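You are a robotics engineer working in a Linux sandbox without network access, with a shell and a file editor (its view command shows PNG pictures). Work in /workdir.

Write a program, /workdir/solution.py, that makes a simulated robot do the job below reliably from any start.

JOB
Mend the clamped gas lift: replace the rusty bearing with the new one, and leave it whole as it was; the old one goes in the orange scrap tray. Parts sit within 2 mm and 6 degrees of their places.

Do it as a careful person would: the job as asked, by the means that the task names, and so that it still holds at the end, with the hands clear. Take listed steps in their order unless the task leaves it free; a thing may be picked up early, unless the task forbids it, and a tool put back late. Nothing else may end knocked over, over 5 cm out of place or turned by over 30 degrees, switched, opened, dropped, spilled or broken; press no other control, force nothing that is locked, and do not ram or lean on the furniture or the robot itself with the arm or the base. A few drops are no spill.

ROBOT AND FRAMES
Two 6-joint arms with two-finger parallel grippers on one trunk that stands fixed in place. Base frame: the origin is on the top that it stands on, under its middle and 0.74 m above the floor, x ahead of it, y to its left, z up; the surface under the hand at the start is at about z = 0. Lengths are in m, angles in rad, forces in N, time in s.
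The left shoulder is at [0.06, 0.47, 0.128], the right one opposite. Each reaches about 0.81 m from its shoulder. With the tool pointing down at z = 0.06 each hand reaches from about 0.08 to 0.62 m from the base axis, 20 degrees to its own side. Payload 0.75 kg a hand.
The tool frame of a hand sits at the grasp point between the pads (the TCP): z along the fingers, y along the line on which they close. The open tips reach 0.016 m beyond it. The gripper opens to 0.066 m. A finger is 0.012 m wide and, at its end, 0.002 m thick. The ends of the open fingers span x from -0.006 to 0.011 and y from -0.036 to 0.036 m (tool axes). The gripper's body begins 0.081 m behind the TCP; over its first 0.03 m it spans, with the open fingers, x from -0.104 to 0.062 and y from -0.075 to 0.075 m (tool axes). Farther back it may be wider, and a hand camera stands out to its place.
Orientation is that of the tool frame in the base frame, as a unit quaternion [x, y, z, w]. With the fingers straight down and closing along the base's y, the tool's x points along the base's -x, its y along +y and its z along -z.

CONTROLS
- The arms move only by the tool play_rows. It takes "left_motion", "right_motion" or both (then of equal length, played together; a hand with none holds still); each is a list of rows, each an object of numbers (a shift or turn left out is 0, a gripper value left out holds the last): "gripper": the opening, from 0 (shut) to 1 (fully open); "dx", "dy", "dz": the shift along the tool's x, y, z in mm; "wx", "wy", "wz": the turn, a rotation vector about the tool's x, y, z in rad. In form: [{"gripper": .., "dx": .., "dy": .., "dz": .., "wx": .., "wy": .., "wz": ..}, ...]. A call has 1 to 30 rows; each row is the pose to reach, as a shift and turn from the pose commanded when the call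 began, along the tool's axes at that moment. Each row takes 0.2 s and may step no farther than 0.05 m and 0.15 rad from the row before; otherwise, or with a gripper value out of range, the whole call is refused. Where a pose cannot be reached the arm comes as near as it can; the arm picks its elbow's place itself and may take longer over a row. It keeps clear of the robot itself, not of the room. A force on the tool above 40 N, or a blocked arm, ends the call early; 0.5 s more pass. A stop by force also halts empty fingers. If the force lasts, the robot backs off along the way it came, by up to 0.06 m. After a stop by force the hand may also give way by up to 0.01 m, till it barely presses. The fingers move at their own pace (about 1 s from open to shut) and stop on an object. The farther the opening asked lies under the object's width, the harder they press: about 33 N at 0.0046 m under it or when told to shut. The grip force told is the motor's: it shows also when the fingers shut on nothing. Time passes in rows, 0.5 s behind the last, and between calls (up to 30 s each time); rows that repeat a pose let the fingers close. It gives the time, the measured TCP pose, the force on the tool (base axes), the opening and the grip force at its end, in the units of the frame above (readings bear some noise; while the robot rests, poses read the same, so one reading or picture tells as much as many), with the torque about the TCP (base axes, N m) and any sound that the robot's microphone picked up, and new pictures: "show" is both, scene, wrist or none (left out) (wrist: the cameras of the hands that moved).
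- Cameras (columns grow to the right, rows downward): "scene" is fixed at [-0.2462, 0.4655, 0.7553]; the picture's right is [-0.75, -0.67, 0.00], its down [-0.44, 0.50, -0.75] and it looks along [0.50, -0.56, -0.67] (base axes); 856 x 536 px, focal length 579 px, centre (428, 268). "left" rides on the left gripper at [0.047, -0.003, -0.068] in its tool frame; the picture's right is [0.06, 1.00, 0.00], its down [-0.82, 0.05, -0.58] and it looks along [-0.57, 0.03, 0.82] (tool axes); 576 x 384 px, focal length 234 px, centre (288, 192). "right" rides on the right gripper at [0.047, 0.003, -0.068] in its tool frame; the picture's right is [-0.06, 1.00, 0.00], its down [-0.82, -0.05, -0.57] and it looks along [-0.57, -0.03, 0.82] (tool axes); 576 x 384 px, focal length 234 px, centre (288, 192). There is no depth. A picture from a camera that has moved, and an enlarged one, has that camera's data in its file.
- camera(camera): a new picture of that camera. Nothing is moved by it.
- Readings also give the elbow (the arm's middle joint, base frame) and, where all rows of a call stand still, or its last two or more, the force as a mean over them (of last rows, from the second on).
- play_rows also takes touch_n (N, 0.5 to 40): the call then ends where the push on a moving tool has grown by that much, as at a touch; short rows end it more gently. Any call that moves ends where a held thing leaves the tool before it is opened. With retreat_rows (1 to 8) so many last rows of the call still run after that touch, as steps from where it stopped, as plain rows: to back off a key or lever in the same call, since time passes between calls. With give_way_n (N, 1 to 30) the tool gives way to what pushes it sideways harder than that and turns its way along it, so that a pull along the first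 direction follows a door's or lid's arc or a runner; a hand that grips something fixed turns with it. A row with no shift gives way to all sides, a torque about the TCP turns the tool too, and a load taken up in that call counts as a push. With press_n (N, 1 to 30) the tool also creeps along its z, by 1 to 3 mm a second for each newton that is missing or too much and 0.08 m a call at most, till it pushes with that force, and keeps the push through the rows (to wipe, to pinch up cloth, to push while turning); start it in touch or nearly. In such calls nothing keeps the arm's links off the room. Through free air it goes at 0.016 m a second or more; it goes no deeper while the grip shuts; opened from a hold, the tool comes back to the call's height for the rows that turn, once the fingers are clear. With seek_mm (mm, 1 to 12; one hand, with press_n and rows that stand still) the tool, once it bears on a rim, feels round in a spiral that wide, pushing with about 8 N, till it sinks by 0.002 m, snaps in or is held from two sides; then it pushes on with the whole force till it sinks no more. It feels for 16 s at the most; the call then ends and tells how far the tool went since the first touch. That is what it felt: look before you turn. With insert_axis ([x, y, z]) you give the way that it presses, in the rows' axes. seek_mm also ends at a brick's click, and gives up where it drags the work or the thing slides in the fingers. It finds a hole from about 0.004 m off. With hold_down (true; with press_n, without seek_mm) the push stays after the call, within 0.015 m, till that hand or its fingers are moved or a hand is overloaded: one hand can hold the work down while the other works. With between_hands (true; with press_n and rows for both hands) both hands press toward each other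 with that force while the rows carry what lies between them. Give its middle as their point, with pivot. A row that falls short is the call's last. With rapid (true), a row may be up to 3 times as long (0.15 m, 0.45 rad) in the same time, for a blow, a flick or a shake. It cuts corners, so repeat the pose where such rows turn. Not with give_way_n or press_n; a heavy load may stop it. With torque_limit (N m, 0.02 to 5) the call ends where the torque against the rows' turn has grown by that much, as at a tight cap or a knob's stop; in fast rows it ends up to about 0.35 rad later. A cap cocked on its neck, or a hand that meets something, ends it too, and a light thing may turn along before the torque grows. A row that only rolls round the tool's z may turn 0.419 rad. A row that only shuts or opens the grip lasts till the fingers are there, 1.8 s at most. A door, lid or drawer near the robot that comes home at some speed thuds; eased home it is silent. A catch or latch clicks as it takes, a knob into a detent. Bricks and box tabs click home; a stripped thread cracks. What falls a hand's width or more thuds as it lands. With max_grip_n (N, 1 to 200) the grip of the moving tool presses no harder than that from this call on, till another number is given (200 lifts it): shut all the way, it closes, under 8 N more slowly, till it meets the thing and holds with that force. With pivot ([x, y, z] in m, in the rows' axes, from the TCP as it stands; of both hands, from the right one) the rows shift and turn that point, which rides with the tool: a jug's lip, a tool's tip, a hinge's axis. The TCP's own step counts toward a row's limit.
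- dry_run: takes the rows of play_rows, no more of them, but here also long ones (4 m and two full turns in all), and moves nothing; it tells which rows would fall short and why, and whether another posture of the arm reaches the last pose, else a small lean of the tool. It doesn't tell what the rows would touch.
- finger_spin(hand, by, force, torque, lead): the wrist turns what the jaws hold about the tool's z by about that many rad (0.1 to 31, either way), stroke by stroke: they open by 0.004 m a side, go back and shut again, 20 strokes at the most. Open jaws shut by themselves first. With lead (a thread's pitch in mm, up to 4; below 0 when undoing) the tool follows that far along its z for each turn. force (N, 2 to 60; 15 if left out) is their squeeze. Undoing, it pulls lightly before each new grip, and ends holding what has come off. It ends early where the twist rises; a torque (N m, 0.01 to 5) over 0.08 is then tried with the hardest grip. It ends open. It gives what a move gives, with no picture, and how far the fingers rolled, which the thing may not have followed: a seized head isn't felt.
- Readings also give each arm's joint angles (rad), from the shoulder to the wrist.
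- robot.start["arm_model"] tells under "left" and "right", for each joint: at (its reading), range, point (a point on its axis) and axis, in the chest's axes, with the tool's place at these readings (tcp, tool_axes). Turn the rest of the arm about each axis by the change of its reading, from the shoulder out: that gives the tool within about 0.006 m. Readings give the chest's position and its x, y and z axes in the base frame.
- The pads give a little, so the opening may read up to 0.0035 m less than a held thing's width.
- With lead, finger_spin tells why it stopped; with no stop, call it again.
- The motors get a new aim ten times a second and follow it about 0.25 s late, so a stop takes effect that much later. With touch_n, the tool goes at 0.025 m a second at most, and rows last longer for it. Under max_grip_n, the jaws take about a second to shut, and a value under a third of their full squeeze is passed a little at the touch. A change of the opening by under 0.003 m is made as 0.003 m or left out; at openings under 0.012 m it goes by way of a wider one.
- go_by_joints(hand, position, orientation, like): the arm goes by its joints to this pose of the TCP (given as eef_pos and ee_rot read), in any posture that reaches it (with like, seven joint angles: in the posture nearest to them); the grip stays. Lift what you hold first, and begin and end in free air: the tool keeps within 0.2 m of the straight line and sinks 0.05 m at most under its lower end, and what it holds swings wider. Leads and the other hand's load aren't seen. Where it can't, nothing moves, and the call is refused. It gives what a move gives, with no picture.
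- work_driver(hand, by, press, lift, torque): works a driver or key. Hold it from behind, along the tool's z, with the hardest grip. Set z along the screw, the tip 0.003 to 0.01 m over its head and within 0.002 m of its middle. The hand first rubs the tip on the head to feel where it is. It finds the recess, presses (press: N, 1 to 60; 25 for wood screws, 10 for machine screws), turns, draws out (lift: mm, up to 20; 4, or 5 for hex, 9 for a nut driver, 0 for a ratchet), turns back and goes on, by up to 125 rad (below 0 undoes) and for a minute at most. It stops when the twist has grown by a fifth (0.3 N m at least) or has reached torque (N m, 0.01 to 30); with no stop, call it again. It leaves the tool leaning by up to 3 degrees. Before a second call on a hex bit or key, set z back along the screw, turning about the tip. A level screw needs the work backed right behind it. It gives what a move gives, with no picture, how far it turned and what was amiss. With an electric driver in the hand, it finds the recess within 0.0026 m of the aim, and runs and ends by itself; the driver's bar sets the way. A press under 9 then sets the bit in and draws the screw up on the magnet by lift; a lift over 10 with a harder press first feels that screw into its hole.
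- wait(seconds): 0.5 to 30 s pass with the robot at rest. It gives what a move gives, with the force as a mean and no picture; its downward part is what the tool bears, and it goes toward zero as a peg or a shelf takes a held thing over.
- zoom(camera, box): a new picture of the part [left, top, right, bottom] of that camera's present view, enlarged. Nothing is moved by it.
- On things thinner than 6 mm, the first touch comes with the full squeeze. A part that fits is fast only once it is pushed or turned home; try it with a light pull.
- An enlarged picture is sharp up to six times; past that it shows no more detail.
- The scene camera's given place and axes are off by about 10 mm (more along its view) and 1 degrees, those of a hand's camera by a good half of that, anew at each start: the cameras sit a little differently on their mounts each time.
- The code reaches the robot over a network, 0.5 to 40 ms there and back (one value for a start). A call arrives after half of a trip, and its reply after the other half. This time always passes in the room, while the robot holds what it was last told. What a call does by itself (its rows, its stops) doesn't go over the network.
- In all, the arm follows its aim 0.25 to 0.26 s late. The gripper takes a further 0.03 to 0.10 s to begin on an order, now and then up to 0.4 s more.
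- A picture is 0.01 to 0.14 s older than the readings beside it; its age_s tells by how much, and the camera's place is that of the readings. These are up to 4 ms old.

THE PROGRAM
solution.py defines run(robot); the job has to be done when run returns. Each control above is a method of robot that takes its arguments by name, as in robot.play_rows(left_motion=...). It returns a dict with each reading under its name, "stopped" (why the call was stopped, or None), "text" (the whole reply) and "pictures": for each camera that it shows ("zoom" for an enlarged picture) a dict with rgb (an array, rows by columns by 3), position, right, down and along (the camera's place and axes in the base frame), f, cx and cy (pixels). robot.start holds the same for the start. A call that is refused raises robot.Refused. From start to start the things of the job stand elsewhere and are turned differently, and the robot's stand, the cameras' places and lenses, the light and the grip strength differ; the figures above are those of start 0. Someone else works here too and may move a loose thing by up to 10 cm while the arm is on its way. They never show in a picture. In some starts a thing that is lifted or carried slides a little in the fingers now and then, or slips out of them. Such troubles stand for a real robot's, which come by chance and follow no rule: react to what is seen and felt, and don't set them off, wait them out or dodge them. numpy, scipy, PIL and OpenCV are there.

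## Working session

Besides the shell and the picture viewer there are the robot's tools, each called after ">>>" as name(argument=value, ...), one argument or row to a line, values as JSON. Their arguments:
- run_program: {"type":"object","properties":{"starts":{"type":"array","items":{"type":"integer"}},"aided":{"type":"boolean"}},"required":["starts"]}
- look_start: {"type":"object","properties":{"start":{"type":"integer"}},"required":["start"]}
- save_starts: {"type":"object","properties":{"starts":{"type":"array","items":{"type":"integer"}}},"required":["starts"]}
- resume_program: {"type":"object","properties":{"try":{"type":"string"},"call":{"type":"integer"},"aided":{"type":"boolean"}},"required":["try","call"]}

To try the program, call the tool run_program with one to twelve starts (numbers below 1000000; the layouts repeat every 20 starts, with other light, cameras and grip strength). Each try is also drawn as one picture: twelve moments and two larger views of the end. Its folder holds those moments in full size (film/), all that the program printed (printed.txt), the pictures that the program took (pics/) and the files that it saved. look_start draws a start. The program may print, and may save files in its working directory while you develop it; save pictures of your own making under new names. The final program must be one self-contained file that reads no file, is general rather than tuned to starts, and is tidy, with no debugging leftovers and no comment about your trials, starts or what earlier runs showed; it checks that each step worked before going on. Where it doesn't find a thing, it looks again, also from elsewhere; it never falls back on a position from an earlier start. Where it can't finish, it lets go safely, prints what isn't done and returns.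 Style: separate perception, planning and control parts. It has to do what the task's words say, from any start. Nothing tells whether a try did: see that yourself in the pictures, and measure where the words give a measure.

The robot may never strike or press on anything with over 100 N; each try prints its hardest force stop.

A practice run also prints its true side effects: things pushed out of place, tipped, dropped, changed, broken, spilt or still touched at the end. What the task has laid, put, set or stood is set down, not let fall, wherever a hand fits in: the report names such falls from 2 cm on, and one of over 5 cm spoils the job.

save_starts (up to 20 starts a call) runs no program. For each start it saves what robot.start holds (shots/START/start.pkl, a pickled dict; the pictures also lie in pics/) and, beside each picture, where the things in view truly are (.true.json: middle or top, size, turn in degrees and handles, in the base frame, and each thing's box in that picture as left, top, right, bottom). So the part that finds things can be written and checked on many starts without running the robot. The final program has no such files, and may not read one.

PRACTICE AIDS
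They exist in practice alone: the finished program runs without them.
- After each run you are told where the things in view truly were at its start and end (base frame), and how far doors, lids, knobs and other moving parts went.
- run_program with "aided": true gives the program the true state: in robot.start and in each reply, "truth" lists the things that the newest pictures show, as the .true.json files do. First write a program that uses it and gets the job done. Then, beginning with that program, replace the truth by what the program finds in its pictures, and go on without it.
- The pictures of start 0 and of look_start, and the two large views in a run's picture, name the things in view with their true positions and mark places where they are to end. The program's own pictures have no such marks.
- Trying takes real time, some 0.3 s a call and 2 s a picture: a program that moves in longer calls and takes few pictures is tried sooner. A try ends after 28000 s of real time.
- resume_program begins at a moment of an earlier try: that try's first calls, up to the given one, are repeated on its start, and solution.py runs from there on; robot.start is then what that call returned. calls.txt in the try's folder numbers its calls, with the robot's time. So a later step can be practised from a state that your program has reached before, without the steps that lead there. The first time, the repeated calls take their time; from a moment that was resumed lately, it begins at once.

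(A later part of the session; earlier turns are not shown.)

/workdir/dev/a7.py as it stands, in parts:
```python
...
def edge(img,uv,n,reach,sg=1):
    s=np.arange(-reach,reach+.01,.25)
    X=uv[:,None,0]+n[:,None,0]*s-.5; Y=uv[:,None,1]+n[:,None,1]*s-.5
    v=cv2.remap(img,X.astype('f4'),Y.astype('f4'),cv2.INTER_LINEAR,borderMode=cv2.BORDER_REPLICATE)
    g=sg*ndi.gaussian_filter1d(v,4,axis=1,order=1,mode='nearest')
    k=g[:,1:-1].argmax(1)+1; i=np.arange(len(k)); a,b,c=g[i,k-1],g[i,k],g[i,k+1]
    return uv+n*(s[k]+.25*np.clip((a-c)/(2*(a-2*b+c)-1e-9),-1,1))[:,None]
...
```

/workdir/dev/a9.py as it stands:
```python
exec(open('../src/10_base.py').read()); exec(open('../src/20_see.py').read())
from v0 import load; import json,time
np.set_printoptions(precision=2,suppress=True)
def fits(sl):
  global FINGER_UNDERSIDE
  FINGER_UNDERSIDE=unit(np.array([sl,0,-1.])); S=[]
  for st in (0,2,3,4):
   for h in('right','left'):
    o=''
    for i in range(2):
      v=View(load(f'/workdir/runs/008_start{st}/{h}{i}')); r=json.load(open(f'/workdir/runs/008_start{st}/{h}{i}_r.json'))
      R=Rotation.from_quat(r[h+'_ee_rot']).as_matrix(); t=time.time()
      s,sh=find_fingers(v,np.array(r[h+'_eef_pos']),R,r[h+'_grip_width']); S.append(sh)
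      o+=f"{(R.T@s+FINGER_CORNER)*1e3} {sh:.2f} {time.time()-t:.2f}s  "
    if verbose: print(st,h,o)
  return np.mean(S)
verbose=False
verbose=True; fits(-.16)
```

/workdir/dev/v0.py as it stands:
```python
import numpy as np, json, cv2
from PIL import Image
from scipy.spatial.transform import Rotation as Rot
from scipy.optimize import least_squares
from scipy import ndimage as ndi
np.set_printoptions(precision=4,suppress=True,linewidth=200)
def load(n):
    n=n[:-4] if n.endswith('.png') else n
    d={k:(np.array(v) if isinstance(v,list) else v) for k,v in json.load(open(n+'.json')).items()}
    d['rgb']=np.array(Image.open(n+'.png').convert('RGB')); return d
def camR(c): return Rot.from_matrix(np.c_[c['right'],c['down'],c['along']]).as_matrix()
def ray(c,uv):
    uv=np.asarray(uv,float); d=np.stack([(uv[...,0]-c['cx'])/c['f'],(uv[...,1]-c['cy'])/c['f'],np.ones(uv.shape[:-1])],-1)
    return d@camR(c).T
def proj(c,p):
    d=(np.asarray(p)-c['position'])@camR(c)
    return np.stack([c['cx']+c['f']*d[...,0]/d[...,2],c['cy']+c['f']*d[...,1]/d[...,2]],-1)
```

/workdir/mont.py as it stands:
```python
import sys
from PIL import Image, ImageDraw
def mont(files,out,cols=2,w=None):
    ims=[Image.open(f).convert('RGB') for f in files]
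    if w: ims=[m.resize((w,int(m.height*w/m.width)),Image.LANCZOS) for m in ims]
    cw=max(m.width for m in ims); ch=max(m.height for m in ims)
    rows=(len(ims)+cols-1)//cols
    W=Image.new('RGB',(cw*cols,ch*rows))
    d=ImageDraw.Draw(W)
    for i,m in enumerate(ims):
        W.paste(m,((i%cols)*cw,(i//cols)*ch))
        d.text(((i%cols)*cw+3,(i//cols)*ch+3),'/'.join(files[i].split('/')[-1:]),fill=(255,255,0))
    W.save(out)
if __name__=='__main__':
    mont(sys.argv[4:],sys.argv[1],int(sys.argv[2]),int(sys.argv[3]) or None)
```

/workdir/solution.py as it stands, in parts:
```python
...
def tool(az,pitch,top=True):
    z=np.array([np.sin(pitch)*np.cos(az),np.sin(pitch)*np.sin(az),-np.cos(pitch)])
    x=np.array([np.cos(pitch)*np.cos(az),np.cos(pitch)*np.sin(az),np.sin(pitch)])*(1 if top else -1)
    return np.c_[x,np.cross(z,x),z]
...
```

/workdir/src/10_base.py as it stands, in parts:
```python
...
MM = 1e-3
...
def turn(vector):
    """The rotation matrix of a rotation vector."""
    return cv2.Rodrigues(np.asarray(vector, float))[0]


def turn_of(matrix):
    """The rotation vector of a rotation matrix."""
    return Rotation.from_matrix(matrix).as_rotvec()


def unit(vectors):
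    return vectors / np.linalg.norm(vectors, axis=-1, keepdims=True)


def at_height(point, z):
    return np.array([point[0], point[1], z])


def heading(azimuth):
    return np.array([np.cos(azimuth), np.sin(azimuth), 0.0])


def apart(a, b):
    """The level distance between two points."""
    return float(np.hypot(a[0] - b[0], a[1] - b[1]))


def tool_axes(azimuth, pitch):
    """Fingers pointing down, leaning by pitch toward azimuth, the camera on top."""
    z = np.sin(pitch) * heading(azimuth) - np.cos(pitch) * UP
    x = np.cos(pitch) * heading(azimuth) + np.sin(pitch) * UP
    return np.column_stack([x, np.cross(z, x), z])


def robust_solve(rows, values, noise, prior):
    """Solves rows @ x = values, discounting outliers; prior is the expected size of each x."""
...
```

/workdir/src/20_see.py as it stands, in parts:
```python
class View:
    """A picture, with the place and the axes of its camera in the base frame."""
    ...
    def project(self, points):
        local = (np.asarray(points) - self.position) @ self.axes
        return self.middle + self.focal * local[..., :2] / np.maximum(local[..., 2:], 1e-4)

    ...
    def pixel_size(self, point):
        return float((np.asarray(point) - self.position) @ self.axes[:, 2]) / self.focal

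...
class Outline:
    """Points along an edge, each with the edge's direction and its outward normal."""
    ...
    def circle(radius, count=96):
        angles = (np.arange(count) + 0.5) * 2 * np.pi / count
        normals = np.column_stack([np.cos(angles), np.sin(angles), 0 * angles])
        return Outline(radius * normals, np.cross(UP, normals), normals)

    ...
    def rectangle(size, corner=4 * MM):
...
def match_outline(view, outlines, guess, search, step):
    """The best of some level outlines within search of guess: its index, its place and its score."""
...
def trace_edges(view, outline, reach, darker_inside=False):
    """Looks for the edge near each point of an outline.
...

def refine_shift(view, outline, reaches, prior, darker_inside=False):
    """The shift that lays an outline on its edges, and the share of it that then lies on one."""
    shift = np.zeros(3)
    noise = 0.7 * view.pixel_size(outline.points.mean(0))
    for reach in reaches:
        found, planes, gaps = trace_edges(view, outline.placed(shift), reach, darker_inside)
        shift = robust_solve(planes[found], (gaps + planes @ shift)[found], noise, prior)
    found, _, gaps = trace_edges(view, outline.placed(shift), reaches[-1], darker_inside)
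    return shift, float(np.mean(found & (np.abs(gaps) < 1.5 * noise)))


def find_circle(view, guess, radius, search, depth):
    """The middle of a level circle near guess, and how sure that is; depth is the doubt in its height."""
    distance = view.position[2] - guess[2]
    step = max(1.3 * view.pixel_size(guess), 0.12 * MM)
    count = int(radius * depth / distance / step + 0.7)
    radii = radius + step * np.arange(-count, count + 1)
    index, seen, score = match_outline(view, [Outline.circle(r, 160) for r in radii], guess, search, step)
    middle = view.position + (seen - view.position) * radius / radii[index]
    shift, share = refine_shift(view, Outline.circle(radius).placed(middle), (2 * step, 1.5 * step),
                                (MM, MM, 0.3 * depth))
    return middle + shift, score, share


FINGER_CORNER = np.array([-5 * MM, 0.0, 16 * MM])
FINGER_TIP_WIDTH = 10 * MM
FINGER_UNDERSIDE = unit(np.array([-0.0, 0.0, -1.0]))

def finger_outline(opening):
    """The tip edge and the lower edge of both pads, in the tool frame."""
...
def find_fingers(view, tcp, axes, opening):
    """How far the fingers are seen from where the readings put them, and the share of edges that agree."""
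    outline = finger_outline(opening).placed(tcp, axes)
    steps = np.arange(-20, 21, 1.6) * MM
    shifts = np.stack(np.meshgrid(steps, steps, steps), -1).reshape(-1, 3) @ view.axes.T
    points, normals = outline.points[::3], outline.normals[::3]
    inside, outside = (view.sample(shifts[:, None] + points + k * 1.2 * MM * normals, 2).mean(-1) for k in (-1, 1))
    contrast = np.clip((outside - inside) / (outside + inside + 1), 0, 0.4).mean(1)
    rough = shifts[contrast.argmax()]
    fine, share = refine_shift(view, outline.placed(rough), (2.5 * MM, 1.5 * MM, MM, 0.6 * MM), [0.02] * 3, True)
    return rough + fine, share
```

```bash
cd /workdir/src; python3 - <<'E'
s=open('20_see.py').read()
a=s.index('def refine_shift'); b=s.index('def find_circle')
s=s[:a]+'''def fit_outline(view, outline, position, axes, reaches, shift, tilt=1e-6, darker_inside=False):
    """Moves an outline onto its edges, by about shift and tilt at most.

    Gives its position, its axes and the share of its points that then lie on an edge."""
    start, start_axes = position, axes
    prior = np.concatenate([np.broadcast_to(shift, 3), np.broadcast_to(tilt, 3)])
    noise = 0.7 * view.pixel_size(outline.placed(position, axes).points.mean(0))
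    change = np.zeros(6)
    for reach in reaches:
        placed = outline.placed(position, axes)
        found, planes, gaps = trace_edges(view, placed, reach, darker_inside)
        rows = np.hstack([planes, np.cross(placed.points - position, planes)])
        change = robust_solve(rows[found], (gaps + rows @ change)[found], noise, prior)
        position, axes = start + change[:3], turn(change[3:]) @ start_axes
    found, _, gaps = trace_edges(view, outline.placed(position, axes), reaches[-1], darker_inside)
    return position, axes, float(np.mean(found & (np.abs(gaps) < 1.5 * noise)))


'''+s[b:]
s=s.replace('''    shift, share = refine_shift(view, Outline.circle(radius).placed(middle), (2 * step, 1.5 * step),
                                (MM, MM, 0.3 * depth))
    return middle + shift, score, share''','''    middle, _, share = fit_outline(view, Outline.circle(radius), middle, np.eye(3), (2 * step, 1.5 * step),
                                   (MM, MM, 0.3 * depth))
    return middle, score, share''')
s=s.replace("[-0.0, 0.0, -1.0]","[-0.165, 0.0, -1.0]")
s=s.replace('''    """How far the fingers are seen from where the readings put them, and the share of edges that agree."""
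    outline = finger_outline(opening).placed(tcp, axes)
''','''    """The tool's position and axes as the picture shows them, and the share of edges that agree."""
    fingers = finger_outline(opening)
    outline = fingers.placed(tcp, axes)
''')
s=s.replace('''    rough = shifts[contrast.argmax()]
    fine, share = refine_shift(view, outline.placed(rough), (2.5 * MM, 1.5 * MM, MM, 0.6 * MM), [0.02] * 3, True)
    return rough + fine, share''','''    return fit_outline(view, fingers, tcp + shifts[contrast.argmax()], axes,
                       (2.5 * MM, 1.5 * MM, MM, 0.6 * MM), 0.02, 0.003, darker_inside=True)''')
open('20_see.py','w').write(s)
s=open('../dev/a9.py').read()
s=s.replace("s,sh=find_fingers(v,np.array(r[h+'_eef_pos']),R,r[h+'_grip_width']);","p=np.array(r[h+'_eef_pos']); s,R2,sh=find_fingers(v,p,R,r[h+'_grip_width']); s=s+R2@FINGER_CORNER-p-R@FINGER_CORNER;").replace("{sh:.2f}","{np.degrees(turn_of(R.T@R2))} {sh:.2f}")
open('../dev/a9.py','w').write(s)
E
cd ../dev; python3 a9.py
```

```text
0 right [-10.42   1.91  23.65] [ 0.19 -0.13 -0.12] 1.00 0.10s  [-9.92  1.9  24.14] [ 0.11 -0.05 -0.06] 0.80 0.07s  
0 left [-0.56  0.12  5.85] [-0.26  0.16  0.22] 0.92 0.08s  [-0.37 -0.09  6.34] [-0.42 -0.07  0.23] 0.94 0.09s  
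2 right [-5.66 -1.65 11.47] [ 0.56  0.06 -0.36] 1.00 0.07s  [-5.2  -1.57 11.41] [ 0.47 -0.05 -0.44] 0.88 0.07s  
2 left [-17.61  -2.84  24.93] [ 0.41 -0.09 -0.42] 0.92 0.07s  [-16.8   -2.97  24.81] [ 0.26 -0.02 -0.27] 0.73 0.07s  
3 right [-0.09 -1.35 19.93] [-0.06  0.15  0.19] 1.00 0.08s  [ 0.44 -1.35 19.6 ] [-0.06 -0.13  0.08] 0.97 0.07s  
3 left [-2.28  2.51 15.06] [-0.27  0.17  0.2 ] 1.00 0.08s  [-1.89  2.33 14.7 ] [-0.27 -0.11  0.25] 0.94 0.08s  
4 right [3.56 4.1  8.67] [ 0.16  0.16 -0.08] 0.91 0.07s  [4.08 4.19 8.38] [-0.04 -0.11 -0.04] 0.99 0.08s  
4 left [-3.61  4.06 14.68] [-0.45  0.02  0.09] 1.00 0.08s  [-2.86  4.57 14.77] [-0.24 -0.08  0.21] 0.85 0.07s  
```

```bash
cd /workdir/src; cat > 30_plan.py <<'E'
class Chain:
    """The kinematics of one arm, from the model that the robot tells."""

    def __init__(self, model, chest):
        self.used = [i for i, axis in enumerate(model["axis"]) if np.linalg.norm(axis) > 0.5]
        self.at = np.array(model["at"])[self.used]
        self.limits = np.array(model["range"])[self.used]
        self.points = np.array(model["point"])[self.used] + chest
        self.directions = unit(np.array(model["axis"])[self.used])
        self.tcp = np.array(model["tcp"]) + chest
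        self.axes = Rotation.from_matrix(np.array(model["tool_axes"]).T).as_matrix()
        self.shoulder = self.points[0]

    def forward(self, angles):
        """The TCP, the tool's axes, the Jacobian and the joints' places."""
        rotation, shift, points, directions = np.eye(3), np.zeros(3), [], []
        for point, direction, angle in zip(self.points, self.directions, angles - self.at):
            points.append(rotation @ point + shift)
            directions.append(rotation @ direction)
            step = turn(direction * angle)
            shift = shift + rotation @ (point - step @ point)
            rotation = rotation @ step
        tcp = rotation @ self.tcp + shift
        points, directions = np.array(points), np.array(directions)
        return tcp, rotation @ self.axes, np.vstack([np.cross(directions, tcp - points).T, directions.T]), points

    def inverse(self, tcp, axes, seed):
        """The joint angles near seed for a pose, and by how much they miss it."""
        angles, weights = np.array(seed, float), np.array([1, 1, 1, 0.2, 0.2, 0.2])
        for _ in range(60):
            now, now_axes, jacobian, _ = self.forward(angles)
            miss = weights * np.concatenate([tcp - now, turn_of(axes @ now_axes.T)])
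            if np.linalg.norm(miss) < 2e-6:
                break
            jacobian = jacobian * weights[:, None]
            step = np.linalg.solve(jacobian.T @ jacobian + 1e-5 * np.eye(6), jacobian.T @ miss)
            angles = np.clip(angles + step * min(1, 0.3 / np.abs(step).max()), *self.limits.T)
        return angles, float(np.linalg.norm(miss))

    def azimuth(self, point):
        return float(np.arctan2(point[1] - self.shoulder[1], point[0] - self.shoulder[0]))

    def posture(self, tcp, axes):
        """The joint angles for a pose with the elbow up and the wrist bent down."""
        hand = self.directions[0, 2]
        swing = np.sign(hand * np.cross(heading(self.azimuth(tcp)), axes[:, 2])[2])
        return self.inverse(tcp, axes, [hand * self.azimuth(tcp), 0.2, 1.2, 0.2 * swing, 1.1, 2.6 * swing])

    def slack(self, angles):
        """How far each joint sags behind its command, and how far friction holds it back."""
        joints = self.forward(angles)[3]
        shoulder = 0.0015 + 0.084 * apart(joints[4], joints[0]) ** 2
        return (np.array([0, -shoulder, -0.008, 0.0023 * np.sign(angles[3]), -0.0015, 0]),
                np.array([0.0022, 0.0035 + 0.52 * shoulder, 0.0088, 0.0035, 0.0045, 0.002]))


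E
cat > 40_arm.py <<'E'
FULL_OPENING = 66 * MM


class Arm:
    """One arm. Its poses are those of the point between the lowest corners of the two pads."""

    def __init__(self, robot, side):
        self.robot, self.side = robot, side
        self.chain = Chain(robot.start["arm_model"][side], np.array(robot.start["chest position"]))
        self.skew = np.eye(3)
        self.bias = np.zeros(3)
        self.take(robot.start)
        self.commanded = self.tcp, self.read_axes
        view = View(robot.start["pictures"][side])
        self.told_mount = self.read_axes.T @ (view.position - self.tcp), self.read_axes.T @ view.axes
        self.mount = self.told_mount

    def take(self, reply):
        self.reply = reply
        self.tcp = np.array(reply[self.side + "_eef_pos"])
        self.read_axes = Rotation.from_quat(reply[self.side + "_ee_rot"]).as_matrix()
        self.angles = np.array(reply[self.side + "_joint angles"])[self.chain.used]
        self.opening = reply[self.side + "_grip_width"]
        self.force = np.array(reply[self.side + "_ft_force"])

    @property
    def axes(self):
        return self.skew @ self.read_axes

    @property
    def point(self):
        return self.tcp + self.axes @ FINGER_CORNER

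    def correct(self, picture):
        """The view of a picture from the hand, with the camera where it truly is."""
        view = View(picture)
        read_axes = view.axes @ self.told_mount[1].T
        view.tcp = view.position - read_axes @ self.told_mount[0]
        view.tool = self.skew @ read_axes
        view.position, view.axes = view.tcp + view.tool @ self.mount[0], view.tool @ self.mount[1]
        view.point = view.tcp + view.tool @ FINGER_CORNER
        return view

    def picture(self, middle=None, half=None):
        """A picture of everything, or of what lies within half of middle."""
        if middle is None:
            return self.robot.camera(camera=self.side)["pictures"][self.side]
        told = self.robot.start["pictures"][self.side]
        local = (self.axes.T @ (middle - self.tcp) - self.mount[0]) @ self.mount[1]
        size = np.array(told["rgb"].shape[1::-1], float)
        reach = size / 2 * np.clip(2 * told["f"] * half / local[2] / size[1], 1 / 6, 1)
        pixel = np.clip(np.array([told["cx"], told["cy"]]) + told["f"] * local[:2] / local[2], reach, size - reach)
        box = np.concatenate([pixel - reach, pixel + reach])
        return self.robot.zoom(camera=self.side, box=box.tolist())["pictures"]["zoom"]

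    def look(self, middle=None, half=None):
        return self.correct(self.picture(middle, half))

    def play(self, poses, opening=None, **options):
        """Sends poses of the TCP as rows."""
        tcp, axes = self.commanded
        rows = [dict(zip(("dx", "dy", "dz", "wx", "wy", "wz"),
                         np.concatenate([axes.T @ (p - tcp) / MM, turn_of(axes.T @ a)]).tolist())) for p, a in poses]
        if opening is not None:
            rows = [dict(row, gripper=float(np.clip(opening / FULL_OPENING, 0, 1))) for row in rows]
        self.take(self.robot.play_rows(**{self.side + "_motion": rows}, **options))
        self.commanded = poses[-1]

    def swing_to(self, point, axes):
        """Goes to a pose by the joints, through free air."""
        tcp, read_axes = point - axes @ FINGER_CORNER, self.skew.T @ axes
        angles = np.zeros(7)
        angles[self.chain.used] = self.chain.posture(tcp, read_axes)[0]
        self.take(self.robot.go_by_joints(hand=self.side, position=tcp.tolist(), like=angles.tolist(),
                                          orientation=Rotation.from_matrix(read_axes).as_quat().tolist()))
        self.commanded = tcp, read_axes

    def follow(self, path, opening=None, relax=True):
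        """Goes through poses, leading each joint by its sag and friction so that the tool stays on them."""
        angles, _ = self.chain.inverse(self.tcp, self.read_axes, self.angles)
        poses = []
        for point, axes in path:
            tcp, read_axes = point - axes @ FINGER_CORNER, self.skew.T @ axes
            before, (angles, _) = angles, self.chain.inverse(tcp, read_axes, angles)
            sag, friction = self.chain.slack(angles)
            jacobian = self.chain.forward(angles)[2]
            lead = jacobian @ (sag + friction * np.clip((angles - before) * len(path) / 0.0012, -1, 1))
            poses.append((tcp + self.bias + lead[:3], turn(lead[3:]) @ read_axes))
        poses.append(poses[-1])
        if relax:
            lead = jacobian @ sag
            poses.append((tcp + self.bias + lead[:3], turn(lead[3:]) @ read_axes))
        for first in range(0, len(poses), 30):
            self.play(poses[first:first + 30], opening)

    def move(self, point, axes, step=0.025, opening=None):
        """Goes straight to a pose."""
        start, rotation = self.point, turn_of(axes @ self.axes.T)
        count = int(max(np.linalg.norm(point - start) / step, np.linalg.norm(rotation) / 0.1)) + 1
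        self.follow([(start + (point - start) * k, turn(rotation * (k - 1)) @ axes)
                     for k in np.arange(1, count + 1) / count], opening)

    def settle(self, point, axes, level=0.5 * MM, height=0.8 * MM, tries=8, step=0.015, opening=None):
        """Goes to a pose and corrects until it is there."""
        for attempt in range(tries):
            self.move(point, axes, step, opening)
            miss = point - self.point
            self.bias += np.clip(0.3 * miss, -MM, MM)
            if np.hypot(*miss[:2]) < level and abs(miss[2]) < height:
                break
        print(f'   settle {attempt+1} miss {(miss*1e3).round(1)} bias {(self.bias*1e3).round(1)}')
        return miss

    def grip(self, opening, force=200):
        self.play([self.commanded] * 2, opening, max_grip_n=force)


E
cd ../dev; cat > dbg.py <<'E'
import pickle, json
from PIL import Image
np.set_printoptions(precision=4,suppress=True,linewidth=200)
N=[0]
def keep(name,view):
    N[0]+=1; n=f'{N[0]:03d}_{name}'
    Image.fromarray(view.rgb.astype('u1')).save(n+'.png')
    json.dump(dict(position=view.position.tolist(),right=view.axes[:,0].tolist(),down=view.axes[:,1].tolist(),along=view.axes[:,2].tolist(),f=view.focal,cx=view.middle[0],cy=view.middle[1],point=getattr(view,'point',np.zeros(3)).tolist()),open(n+'.json','w'))
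    return view
def truth(r,name):
    for t in r.get('truth',[]):
        if t['name']==name and 'centre' in t: return np.array(t['centre'])
def mm(v): return (np.asarray(v)*1e3).round(1)
def side(robot,name,p,half=.05):
    v=View(robot.start['pictures']['scene']); c=v.project(p); h=max(half/v.pixel_size(p),45)
    r=robot.zoom(camera='scene',box=[float(x) for x in (c[0]-h*1.6,c[1]-h,c[0]+h*1.6,c[1]+h)]); keep(name,View(r['pictures']['zoom']))
    return r
def tell(r):
    for t in r.get('truth',[]):
        if 'centre' in t and t['name'] not in('leaflet','orange scrap tray'): print('     T',t['name'],t['centre'],t['size'],t['tilt'],t['foot_top_z'])
E
cat > e8.py <<'E'
PITCH=np.radians(30)
def calib(A):
    v=keep('fing',A.look(A.point,.042)); p,R,sh=find_fingers(v,v.tcp,v.tool,A.opening)
    A.mount=R.T@(v.position-p),R.T@v.axes; print('mount',mm(A.mount[0]),sh)
def relevel(A,up):
    A.skew=turn(np.cross(up,UP))@A.skew; print('skew',np.degrees(turn_of(A.skew)))
def find_rect(v,guess,size,search):
    o=Outline.rectangle(size); c=[(a,s) for a in np.radians(np.arange(-8,9,2)) for s in (.95,1,1.05)]
    i,seen,sc=match_outline(v,[o.placed(0,turn(a*UP),s) for a,s in c],guess,search,1.5*MM)
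    a,s=c[i]; p=v.position+(seen-v.position)/s
    p,R,sh=fit_outline(v,o,p,turn(a*UP),(5*MM,3*MM,2*MM,1.5*MM,MM),.01,.05); print('rect',mm(p),np.degrees(turn_of(R)),round(sc,2),sh); return p,R
def circle(A,name,guess,r,search=3*MM,depth=3*MM):
    v=keep(name,A.look(guess,r+search+3*MM)); c,sc,sh=find_circle(v,guess,r,search,depth)
    print(' circle',name,mm(c),'d',mm(c-guess),'from pt',mm(c-v.point),round(sc,2),round(sh,2)); return c,v
def run(robot):
    L=truth(robot.start,'retaining cap'); L[2]=0; B=L+[-.02,-.21,.006]; NB=truth(robot.start,'new bearing')
    A=Arm(robot,'right')
    RB=tool_axes(A.chain.azimuth(B)+.35,PITCH); RL=tool_axes(A.chain.azimuth(L)+.35,PITCH)
    A.swing_to(B+[0,0,.08],RB); calib(A)
    for i in range(2):
        v=keep('board',A.look()); B,Rb=find_rect(v,B,(.09,.17),.03); relevel(A,Rb[:,2]); B=v.tcp+turn(np.cross(Rb[:,2],UP))@(B-v.tcp)
        A.move(B+[0,0,.07],RB)
    yaw=turn_of(Rb)[2]; skB=A.skew
    pegs=[B+turn(yaw*UP)@[x,y,.012] for y in(.05,0,-.05) for x in(.025,-.025)]
    pegs=sorted(pegs,key=lambda p:-min(apart(p,NB),.04))[:4]
    for i,p in enumerate(pegs):
        A.move(p+[0,0,.02],RB); pegs[i],_=circle(A,'peg',p,7*MM,5*MM,4*MM)
    bB=A.bias.copy()
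    A.move(at_height(B,.27),RB); A.move(L+[0,0,.27],RL)
    cap=L+[0,0,.2135]
    for i in range(2):
        cap,v=circle(A,'cap',cap,9*MM,25*MM if i==0 else 4*MM,12*MM)
        v2=keep('plate',A.look(cap-[0,0,.2055],.1)); P,Rp=find_rect(v2,cap-[0,0,.2055],(.08,.12),.03); up=unit(cap-P); print('len',mm(np.linalg.norm(cap-P)))
        relevel(A,up); cap=v.tcp+turn(np.cross(up,UP))@(cap-v.tcp); A.move(cap+[0,0,.03],RL)
    skL=A.skew; bL=A.bias.copy()
    u=lambda R:unit(at_height(R[:,2],0))
    def pick(name,top,r,depth,ahead,R,rise):
        A.settle(top+[0,0,.012],R,MM,2*MM,opening=2*r+.012); top,v=circle(A,name,top,r,3*MM,5*MM)
        goal=top-depth*UP-ahead*u(R)
        A.settle(goal,R); c,v=circle(A,name+'_at',top,r,2*MM,2*MM)
        A.grip(0); print('grip',name,mm(A.opening),A.reply['right_grip_force'],'F',A.force,'moved',mm(A.point-goal)); c,v=circle(A,name+'_held',c,r,2*MM,2*MM)
        held=v.tool.T@(c-v.point); p0=A.point
        for k in rise:
            A.move(at_height(goal,p0[2]+k),R,step=.004 if k<.03 else .012); print('  rise',k,mm(A.point-p0),'F',A.force,mm(A.opening),A.reply['stopped'],A.reply.get('sound'))
        c,v=circle(A,name+'_up',A.point+A.axes@held,r,2*MM,2*MM); held2=v.tool.T@(c-v.point); print('held',mm(held),mm(held2))
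        return held2,top
    def put(name,held,seat,r,R,clear):
        goal=seat-R@held
        A.move(goal+[0,0,.04],R); A.settle(goal+[0,0,clear],R); circle(A,name+'_over',A.point+A.axes@held,r,2*MM,2*MM)
        A.move(goal,R,step=.002); print('  down',mm(A.point-goal),'F',A.force); circle(A,name+'_down',A.point+A.axes@held,r,2*MM,2*MM)
        A.grip(2*r+.008); A.move(goal+[0,0,.03],R,step=.008); circle(A,name+'_left',seat,r,3*MM,5*MM); tell(side(robot,'s_'+name,seat))
    def toB():
        nonlocal bL
        bL=A.bias.copy(); A.move(at_height(A.point,.25),RL); A.skew=skB; A.bias=bB.copy(); A.move(at_height(B,.22),RB)
    def toL():
        nonlocal bB
        bB=A.bias.copy(); A.move(at_height(B,.24),RB); A.skew=skL; A.bias=bL.copy(); A.move(at_height(cap,.25),RL)
    held,cap=pick('cap',cap,9*MM,10.5*MM,1.5*MM,RL,(.002,.004,.008,.016,.03))
    tell(side(robot,'s_lift',L+[0,0,.2])); toB(); put('cap',held,pegs[0]+[0,0,.0145],9*MM,RB,.012); toL()
    held,top=pick('brass',cap-[0,0,.0155],12*MM,3.4*MM,.5*MM,RL,(.004,.02,.03))
    toB(); put('brass',held,pegs[1]+[0,0,.004],12*MM,RB,.012); toL()
    A.settle(cap+[0,0,.008],RL,opening=.066); circle(A,'rod',cap-[0,0,.003],4*MM,2*MM,4*MM); circle(A,'tube',top-[0,0,.004],24.5*MM,2*MM,4*MM)
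    tell(side(robot,'s_lift',L+[0,0,.2]))
E
cat > /workdir/mk.sh <<'E'
#!/bin/bash
cd /workdir; cat src/[1-4]*.py dev/dbg.py dev/$1.py > solution.py; python3 -m py_compile solution.py
E
chmod +x /workdir/mk.sh; /workdir/mk.sh e8
```

```text
(no output)
```

>>> run_program(
  starts=[2],
  aided=true,
)

```text
start 2: the program crashed; ended at 98 s after 91 calls; force stops 0; side effects: none; picture: runs/010_start2/film.png
truly, at the start (base frame, m): new bearing middle [0.205, -0.21, 0.022], turned -90.0 degrees; outer tube middle [0.25, -0.05, 0.133], turned -90.0 degrees; brass washer middle [0.25, -0.05, 0.196], turned -90.0 degrees; retaining cap middle [0.25, -0.05, 0.207], turned -90.0 degrees; orange scrap tray top [0.203, 0.181, 0.004], turned -62.0 degrees; orange scrap tray middle [0.203, 0.181, 0.014], turned -62.0 degrees
truly, at the end (base frame, m): new bearing middle [0.205, -0.21, 0.022], turned -90.0 degrees; outer tube middle [0.25, -0.05, 0.133], turned -90.0 degrees; brass washer middle [0.25, -0.05, 0.196], turned -90.0 degrees; retaining cap middle [0.256, -0.259, 0.026], turned -110.0 degrees; orange scrap tray top [0.203, 0.181, 0.004], turned -62.0 degrees; leaflet middle [0.477, -0.002, 0.133], turned -98.0 degrees; orange scrap tray middle [0.203, 0.181, 0.014], turned -62.0 degrees
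[0.05, 0.049, 0.121] 0 [0.073, 0.194]
     T brass washer [0.25, -0.05, 0.196] [0.024, 0.024, 0.004] 0 [0.194, 0.198]
     T retaining cap [0.25, -0.05, 0.207] [0.019, 0.018, 0.016] 0 [0.199, 0.215]
   settle 2 miss [ 0.1 -0.1 -1.1] bias [-4.   0.6  2.6]
 circle brass [252.  -50.6 205.7] d [-0.2 -2.3 -7.8] from pt [ -0.5  -1.4 -21.1] 0.33 0.29
   settle 3 miss [-0.   0.1  0.5] bias [-4.1  0.4  3.6]
 circle brass_at [250.4 -51.6 203.5] d [-1.6 -1.  -2.2] from pt [-1.9  0.6  1.5] 0.35 0.3
grip brass 17.4 33.8 F [ 1.1  3.4 -0.1] moved [-3.   1.1 -0.6]
 circle brass_held [250.8 -50.7 201.2] d [ 0.3  0.9 -2.3] from pt [ 1.4 -0.1 -0.9] 0.36 0.28
  rise 0.004 [ 1.1 -0.   5.8] F [1.7 4.7 3.9] 17.4 None None
  rise 0.02 [ 3.   0.3 20.2] F [4.1 5.6 3.1] 17.4 None None
  rise 0.03 [ 1.6 -0.8 29.3] F [ 1.1  0.7 -3.3] 17.4 None None
 circle brass_up [252.1 -52.7 232.7] d [ 0.2 -1.9  2.5] from pt [ 1.3 -1.   1.5] 0.45 0.41
held [-0.4  1.4  0.8] [-0.1  1.4 -1.8]
   settle 3 miss [-0.1  0.2 -0.8] bias [-5.   1.6  1.8]
 circle brass_over [ 251.3 -262.9   26.8] d [-0.5 -1.  -2.2] from pt [ 0.5 -1.4 -0.4] 0.22 0.2
  down [1.8 1.4 6.2] F [ -9.3 -14.2  19.8]
 circle brass_down [ 252.7 -258.7   22.5] d [-0.7  1.7  0.1] from pt [-0.1  1.3  1.5] 0.25 0.23
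 circle brass_left [ 253.  -262.1   11.1] d [ 1.4 -0.4 -5.1] from pt [  1.3  -1.3 -33.4] 0.27 0.27
Traceback (most recent call last):
  File "solution.py", line 502, in run
    toB(); put('brass',held,pegs[1]+[0,0,.004],12*MM,RB,.012); toL()
           ~~~^^^^^^^^^^^^^^^^^^^^^^^^^^^^^^^^^^^^^^^^^^^^^^^
  File "solution.py", line 492, in put
    A.grip(2*r+.008); A.move(goal+[0,0,.03],R,step=.008); circle(A,name+'_left',seat,r,3*MM,5*MM); tell(side(robot,'s_'+name,seat))
                                                                                                        ~~~~^^^^^^^^^^^^^^^^^^^^^^
  File "solution.py", line 437, in side
    r=robot.zoom(camera='scene',box=[float(x) for x in (c[0]-h*1.6,c[1]-h,c[0]+h*1.6,c[1]+h)]); keep(name,View(r['pictures']['zoom']))
Refused: 539.7299638956047 is not a number from 0 to 536
```

```bash
cd /workdir/runs/010_start2; head -60 printed.txt | cut -c1-170; python3 /workdir/mont.py /tmp/m1.png 6 320 0*.png
```

```text
mount [ 47.9   4.8 -63.7] 0.8068181818181818
rect [ 232.1 -265.9    1.7] [-1.9311 -2.6406  3.1881] 0.8 1.0
skew [1.8556 2.6915 0.    ]
rect [ 227.6 -262.     2.2] [0.1014 0.0088 3.3136] 0.86 1.0
skew [ 1.7545  2.6798 -0.0022]
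 circle peg [ 251.5 -210.4   11.7] d [ 1.8  0.4 -2.4] from pt [  1.1   0.5 -23. ] 0.69 0.66
 circle peg [ 251.6 -261.8   12.2] d [-1. -1. -2.] from pt [ -0.5  -0.3 -19.5] 0.67 0.73
 circle peg [ 201.7 -261.8   11.4] d [-0.9  1.8 -2.8] from pt [ -7.1   2.5 -21.9] 0.57 0.66
 circle peg [ 250.9 -313.4   14.2] d [-4.6 -2.8 -0. ] from pt [-10.6  -2.  -19.6] 0.51 0.91
 circle cap [250.6 -49.4 218.4] d [0.6 0.6 4.9] from pt [ -2.8   2.3 -48.8] 0.9 0.73
rect [251.6 -47.1   3. ] [ 0.8925 -0.0499  1.7143] 0.66 0.696969696969697
len 215.5
skew [ 1.1517  2.9605 -0.0206]
 circle cap [252.2 -49.  228.7] d [ 1.9  1.1 10.3] from pt [ -2.    1.2 -16.3] 0.92 0.67
rect [250.  -50.2   2.9] [-0.5121 -0.1666  1.8253] 0.69 0.7045454545454546
len 225.8
skew [ 1.4419  2.4053 -0.0075]
   settle 7 miss [ 0.3 -0.3  1. ] bias [-3.6  0.4  2.8]
 circle cap [252.2 -48.3 229. ] d [-0.3  0.5  0.3] from pt [ -0.2   1.1 -10.9] 0.93 0.68
   settle 5 miss [0.  0.2 0.4] bias [-4.6  0.2  3.3]
 circle cap_at [251.6 -48.6 225.8] d [-0.6 -0.2 -3.2] from pt [-0.6  2.2  8. ] 0.57 0.44
grip cap 0.0 25.8 F [ 2.9  2.8 -0.1] moved [ 0.3 -0.5 -0.5]
 circle cap_held [252.1 -49.4 224.6] d [ 0.6 -0.8 -1.2] from pt [-0.7  1.9  6.6] 0.35 0.33
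  rise 0.002 [ 0.1 -0.4  1. ] F [-0.4 -0.2 -2.3] 0.0 None None
  rise 0.004 [-0.1 -0.3  5.1] F [ 1.3  0.4 -0.6] 0.0 None None
  rise 0.008 [ 0.2  0.7 10.4] F [ 2.1  1.4 -0.1] 0.0 None None
  rise 0.016 [-0.5 -0.3 15.2] F [0.9 2.6 1.3] 0.0 None None
  rise 0.03 [-0.1  0.1 30.3] F [1.  1.  0.7] 0.0 None None
 circle cap_up [253.6 -50.  253.5] d [ 2.  -1.6 -1.4] from pt [1.  1.1 5. ] 0.18 0.15
held [ 4.9 -0.8 -4.8] [ 3.5  0.9 -3.8]
     T new bearing [0.205, -0.21, 0.022] [0.026, 0.025, 0.007] 0 [0.018, 0.025]
     T outer tube [0.25, -0.05, 0.133] [0.05, 0.049, 0.121] 0 [0.073, 0.194]
     T brass washer [0.25, -0.05, 0.196] [0.024, 0.024, 0.004] 0 [0.194, 0.198]
     T retaining cap [0.25, -0.05, 0.207] [0.019, 0.018, 0.016] 0 [0.199, 0.215]
   settle 8 miss [-0.7  0.8  0.2] bias [-4.2  1.4  2.9]
 circle cap_over [ 253.2 -213.3   35.6] d [ 1.1 -2.1 -2.4] from pt [ 2.1 -0.1  2.6] 0.14 0.2
  down [2.2 1.  2.5] F [ 0.  -1.1  0.7]
 circle cap_down [ 253.7 -211.8   26.2] d [ 0.  -2.3 -2.6] from pt [ 1.2 -0.2  2.4] 0.06 0.18
 circle cap_left [ 253.9 -208.5   21. ] d [ 2.5  1.9 -5.2] from pt [  3.4   3.4 -29.9] 0.15 0.31
     T new bearing [0.205, -0.21, 0.022] [0.026, 0.025, 0.007] 0 [0.018, 0.025]
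     T outer tube [0.25, -0.05, 0.133] [0.05, 0.049, 0.121] 0 [0.073, 0.194]
     T brass washer [0.25, -0.05, 0.196] [0.024, 0.024, 0.004] 0 [0.194, 0.198]
     T retaining cap [0.25, -0.05, 0.207] [0.019, 0.018, 0.016] 0 [0.199, 0.215]
   settle 2 miss [ 0.1 -0.1 -1.1] bias [-4.   0.6  2.6]
 circle brass [252.  -50.6 205.7] d [-0.2 -2.3 -7.8] from pt [ -0.5  -1.4 -21.1] 0.33 0.29
   settle 3 miss [-0.   0.1  0.5] bias [-4.1  0.4  3.6]
 circle brass_at [250.4 -51.6 203.5] d [-1.6 -1.  -2.2] from pt [-1.9  0.6  1.5] 0.35 0.3
grip brass 17.4 33.8 F [ 1.1  3.4 -0.1] moved [-3.   1.1 -0.6]
 circle brass_held [250.8 -50.7 201.2] d [ 0.3  0.9 -2.3] from pt [ 1.4 -0.1 -0.9] 0.36 0.28
  rise 0.004 [ 1.1 -0.   5.8] F [1.7 4.7 3.9] 17.4 None None
  rise 0.02 [ 3.   0.3 20.2] F [4.1 5.6 3.1] 17.4 None None
  rise 0.03 [ 1.6 -0.8 29.3] F [ 1.1  0.7 -3.3] 17.4 None None
 circle brass_up [252.1 -52.7 232.7] d [ 0.2 -1.9  2.5] from pt [ 1.3 -1.   1.5] 0.45 0.41
held [-0.4  1.4  0.8] [-0.1  1.4 -1.8]
   settle 3 miss [-0.1  0.2 -0.8] bias [-5.   1.6  1.8]
 circle brass_over [ 251.3 -262.9   26.8] d [-0.5 -1.  -2.2] from pt [ 0.5 -1.4 -0.4] 0.22 0.2
  down [1.8 1.4 6.2] F [ -9.3 -14.2  19.8]
 circle brass_down [ 252.7 -258.7   22.5] d [-0.7  1.7  0.1] from pt [-0.1  1.3  1.5] 0.25 0.23
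 circle brass_left [ 253.  -262.1   11.1] d [ 1.4 -0.4 -5.1] from pt [  1.3  -1.3 -33.4] 0.27 0.27
Traceback (most recent call last):
```

View /tmp/m1.png

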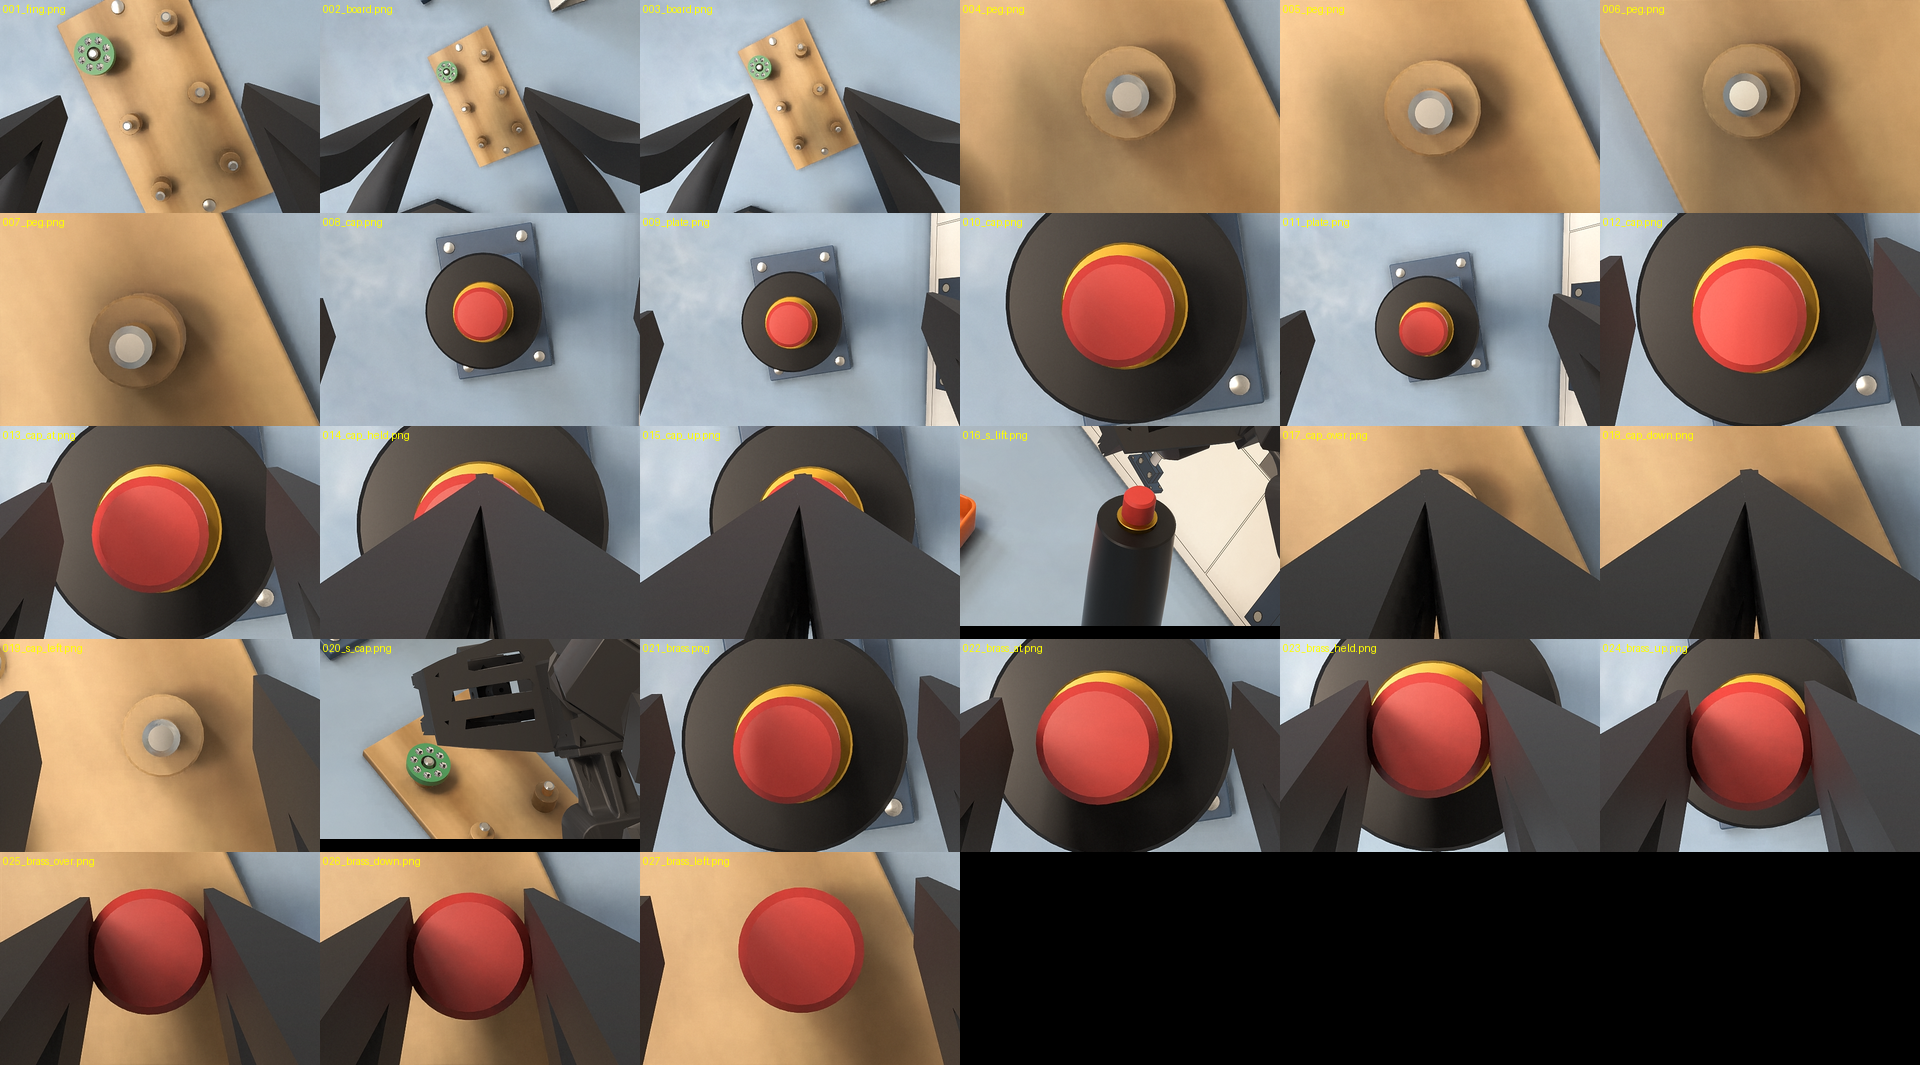

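```bash
cd /workdir/dev; cat > off.py <<'E'
import glob,time,sys
for f in sorted(glob.glob('/workdir/src/[1-3]*.py')): exec(open(f).read())
from v0 import load
from PIL import Image
np.set_printoptions(precision=2,suppress=True,linewidth=200)
def V(pat):
    f=sorted(glob.glob('/workdir/runs/'+pat+'*.png'))[0]; d=load(f); v=View(d); v.point=d.get('point'); v.name=f; return v
def rings(v,guess,r0,r1,search=3e-3):
    out=[]
    for r in np.arange(r0,r1,.12e-3):
        i,seen,sc=match_outline(v,[Outline.circle(r,160)],guess,search,.12e-3); out.append((r,seen,sc))
    for k in range(1,len(out)-1):
        if out[k][2]>max(out[k-1][2],out[k+1][2],.45):
            r,seen,sc=out[k]; p,_,sh=fit_outline(v,Outline.circle(r),seen,np.eye(3),(.25e-3,.2e-3),(1e-3,1e-3,3e-3)); d=v.position[2]-p[2]
            print('   r/d %.5f r@z %.2f'%(r/d,1e3*r/d*(v.position[2]-guess[2])),(v.position+(p-v.position)*(v.position[2]-guess[2])/d)*1e3,'%.2f %.2f'%(sc,sh))
E
cat > a10.py <<'E'
exec(open('off.py').read())
for n in ('008','010','013','021','022'):
    v=V('010_start2/'+n); print(n,v.position*1e3); rings(v,np.array([.2515,-.05,.192]),.008,.027 if n in('008','021') else .014,4e-3)
for n in ('004','005','019'):
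    v=V('010_start2/'+n); print(n,v.position*1e3); rings(v,np.array([.2515,-.2104 if n!='005' else -.2618,.0142]),.002,.008)
E
python3 a10.py
```

```text
008 [258.68 -45.3  362.66]
   r/d 0.05265 r@z 8.99 [249.08 -50.08 192.  ] 0.79 1.00
   r/d 0.05803 r@z 9.90 [248.12 -49.93 192.  ] 0.66 0.55
   r/d 0.06210 r@z 10.60 [249.09 -50.11 192.  ] 0.85 0.91
   r/d 0.07016 r@z 11.97 [250.4  -49.45 192.  ] 0.93 0.99
   r/d 0.13039 r@z 22.25 [250.44 -49.21 192.  ] 0.67 0.94
   r/d 0.13516 r@z 23.07 [250.52 -49.18 192.  ] 0.90 1.00
010 [259.78 -43.64 340.34]
   r/d 0.06182 r@z 9.17 [248.08 -51.6  192.  ] 0.77 1.00
   r/d 0.06711 r@z 9.95 [247.55 -50.95 192.  ] 0.51 0.39
   r/d 0.06879 r@z 10.20 [248.98 -50.98 192.  ] 0.53 0.46
   r/d 0.07236 r@z 10.73 [248.26 -51.49 192.  ] 0.88 0.89
   r/d 0.08178 r@z 12.13 [249.55 -50.62 192.  ] 0.91 0.79
013 [257.69 -44.75 313.18]
   r/d 0.07800 r@z 9.45 [247.88 -51.25 192.  ] 0.68 1.00
   r/d 0.08628 r@z 10.46 [248.82 -50.73 192.  ] 0.51 0.52
   r/d 0.09090 r@z 11.02 [248.1  -51.13 192.  ] 0.87 0.91
   r/d 0.09980 r@z 12.09 [249.24 -50.51 192.  ] 0.82 0.47
021 [257.89 -42.95 322.2 ]
   r/d 0.07173 r@z 9.34 [248.63 -51.47 192.  ] 0.66 1.00
   r/d 0.07763 r@z 10.11 [247.98 -50.97 192.  ] 0.48 0.41
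   r/d 0.07979 r@z 10.39 [249.43 -50.69 192.  ] 0.51 0.53
   r/d 0.08377 r@z 10.91 [248.82 -51.31 192.  ] 0.88 0.91
   r/d 0.09323 r@z 12.14 [250.13 -50.19 192.  ] 0.85 0.64
   r/d 0.17012 r@z 22.15 [250.42 -49.94 192.  ] 0.66 0.83
   r/d 0.17344 r@z 22.58 [250.9  -49.99 192.  ] 0.69 0.58
   r/d 0.17616 r@z 22.94 [250.51 -49.88 192.  ] 0.74 0.78
022 [257.49 -45.95 297.41]
   r/d 0.09254 r@z 9.75 [247.24 -51.74 192.  ] 0.48 1.00
   r/d 0.10225 r@z 10.78 [248.18 -51.22 192.  ] 0.54 0.44
   r/d 0.10742 r@z 11.32 [247.52 -51.6  192.  ] 0.85 0.89
   r/d 0.11396 r@z 12.01 [249.39 -50.76 192.  ] 0.76 0.61
004 [ 256.91 -206.76  130.15]
   r/d 0.01876 r@z 2.18 [ 251.09 -210.89   14.2 ] 0.76 1.00
   r/d 0.02384 r@z 2.76 [ 251.64 -210.61   14.2 ] 0.53 0.50
   r/d 0.02802 r@z 3.25 [ 251.16 -210.85   14.2 ] 0.71 1.00
   r/d 0.06065 r@z 7.03 [ 251.5  -210.54   14.2 ] 0.64 0.97
005 [ 259.37 -256.56  127.11]
   r/d 0.01930 r@z 2.18 [ 251.02 -262.25   14.2 ] 0.81 1.00
   r/d 0.02460 r@z 2.78 [ 251.65 -262.18   14.2 ] 0.55 0.48
   r/d 0.02876 r@z 3.25 [ 251.1  -262.19   14.2 ] 0.72 1.00
   r/d 0.06095 r@z 6.88 [ 251.77 -261.67   14.2 ] 0.62 0.73
019 [ 257.48 -206.97  146.33]
   r/d 0.01630 r@z 2.15 [ 251.48 -211.     14.2 ] 0.53 0.94
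   r/d 0.02066 r@z 2.73 [ 252.04 -210.76   14.2 ] 0.48 0.55
   r/d 0.02438 r@z 3.22 [ 251.54 -210.97   14.2 ] 0.70 1.00
   r/d 0.05186 r@z 6.85 [ 252.02 -210.57   14.2 ] 0.53 0.70
   r/d 0.05325 r@z 7.04 [ 251.85 -210.7    14.2 ] 0.56 0.97
```

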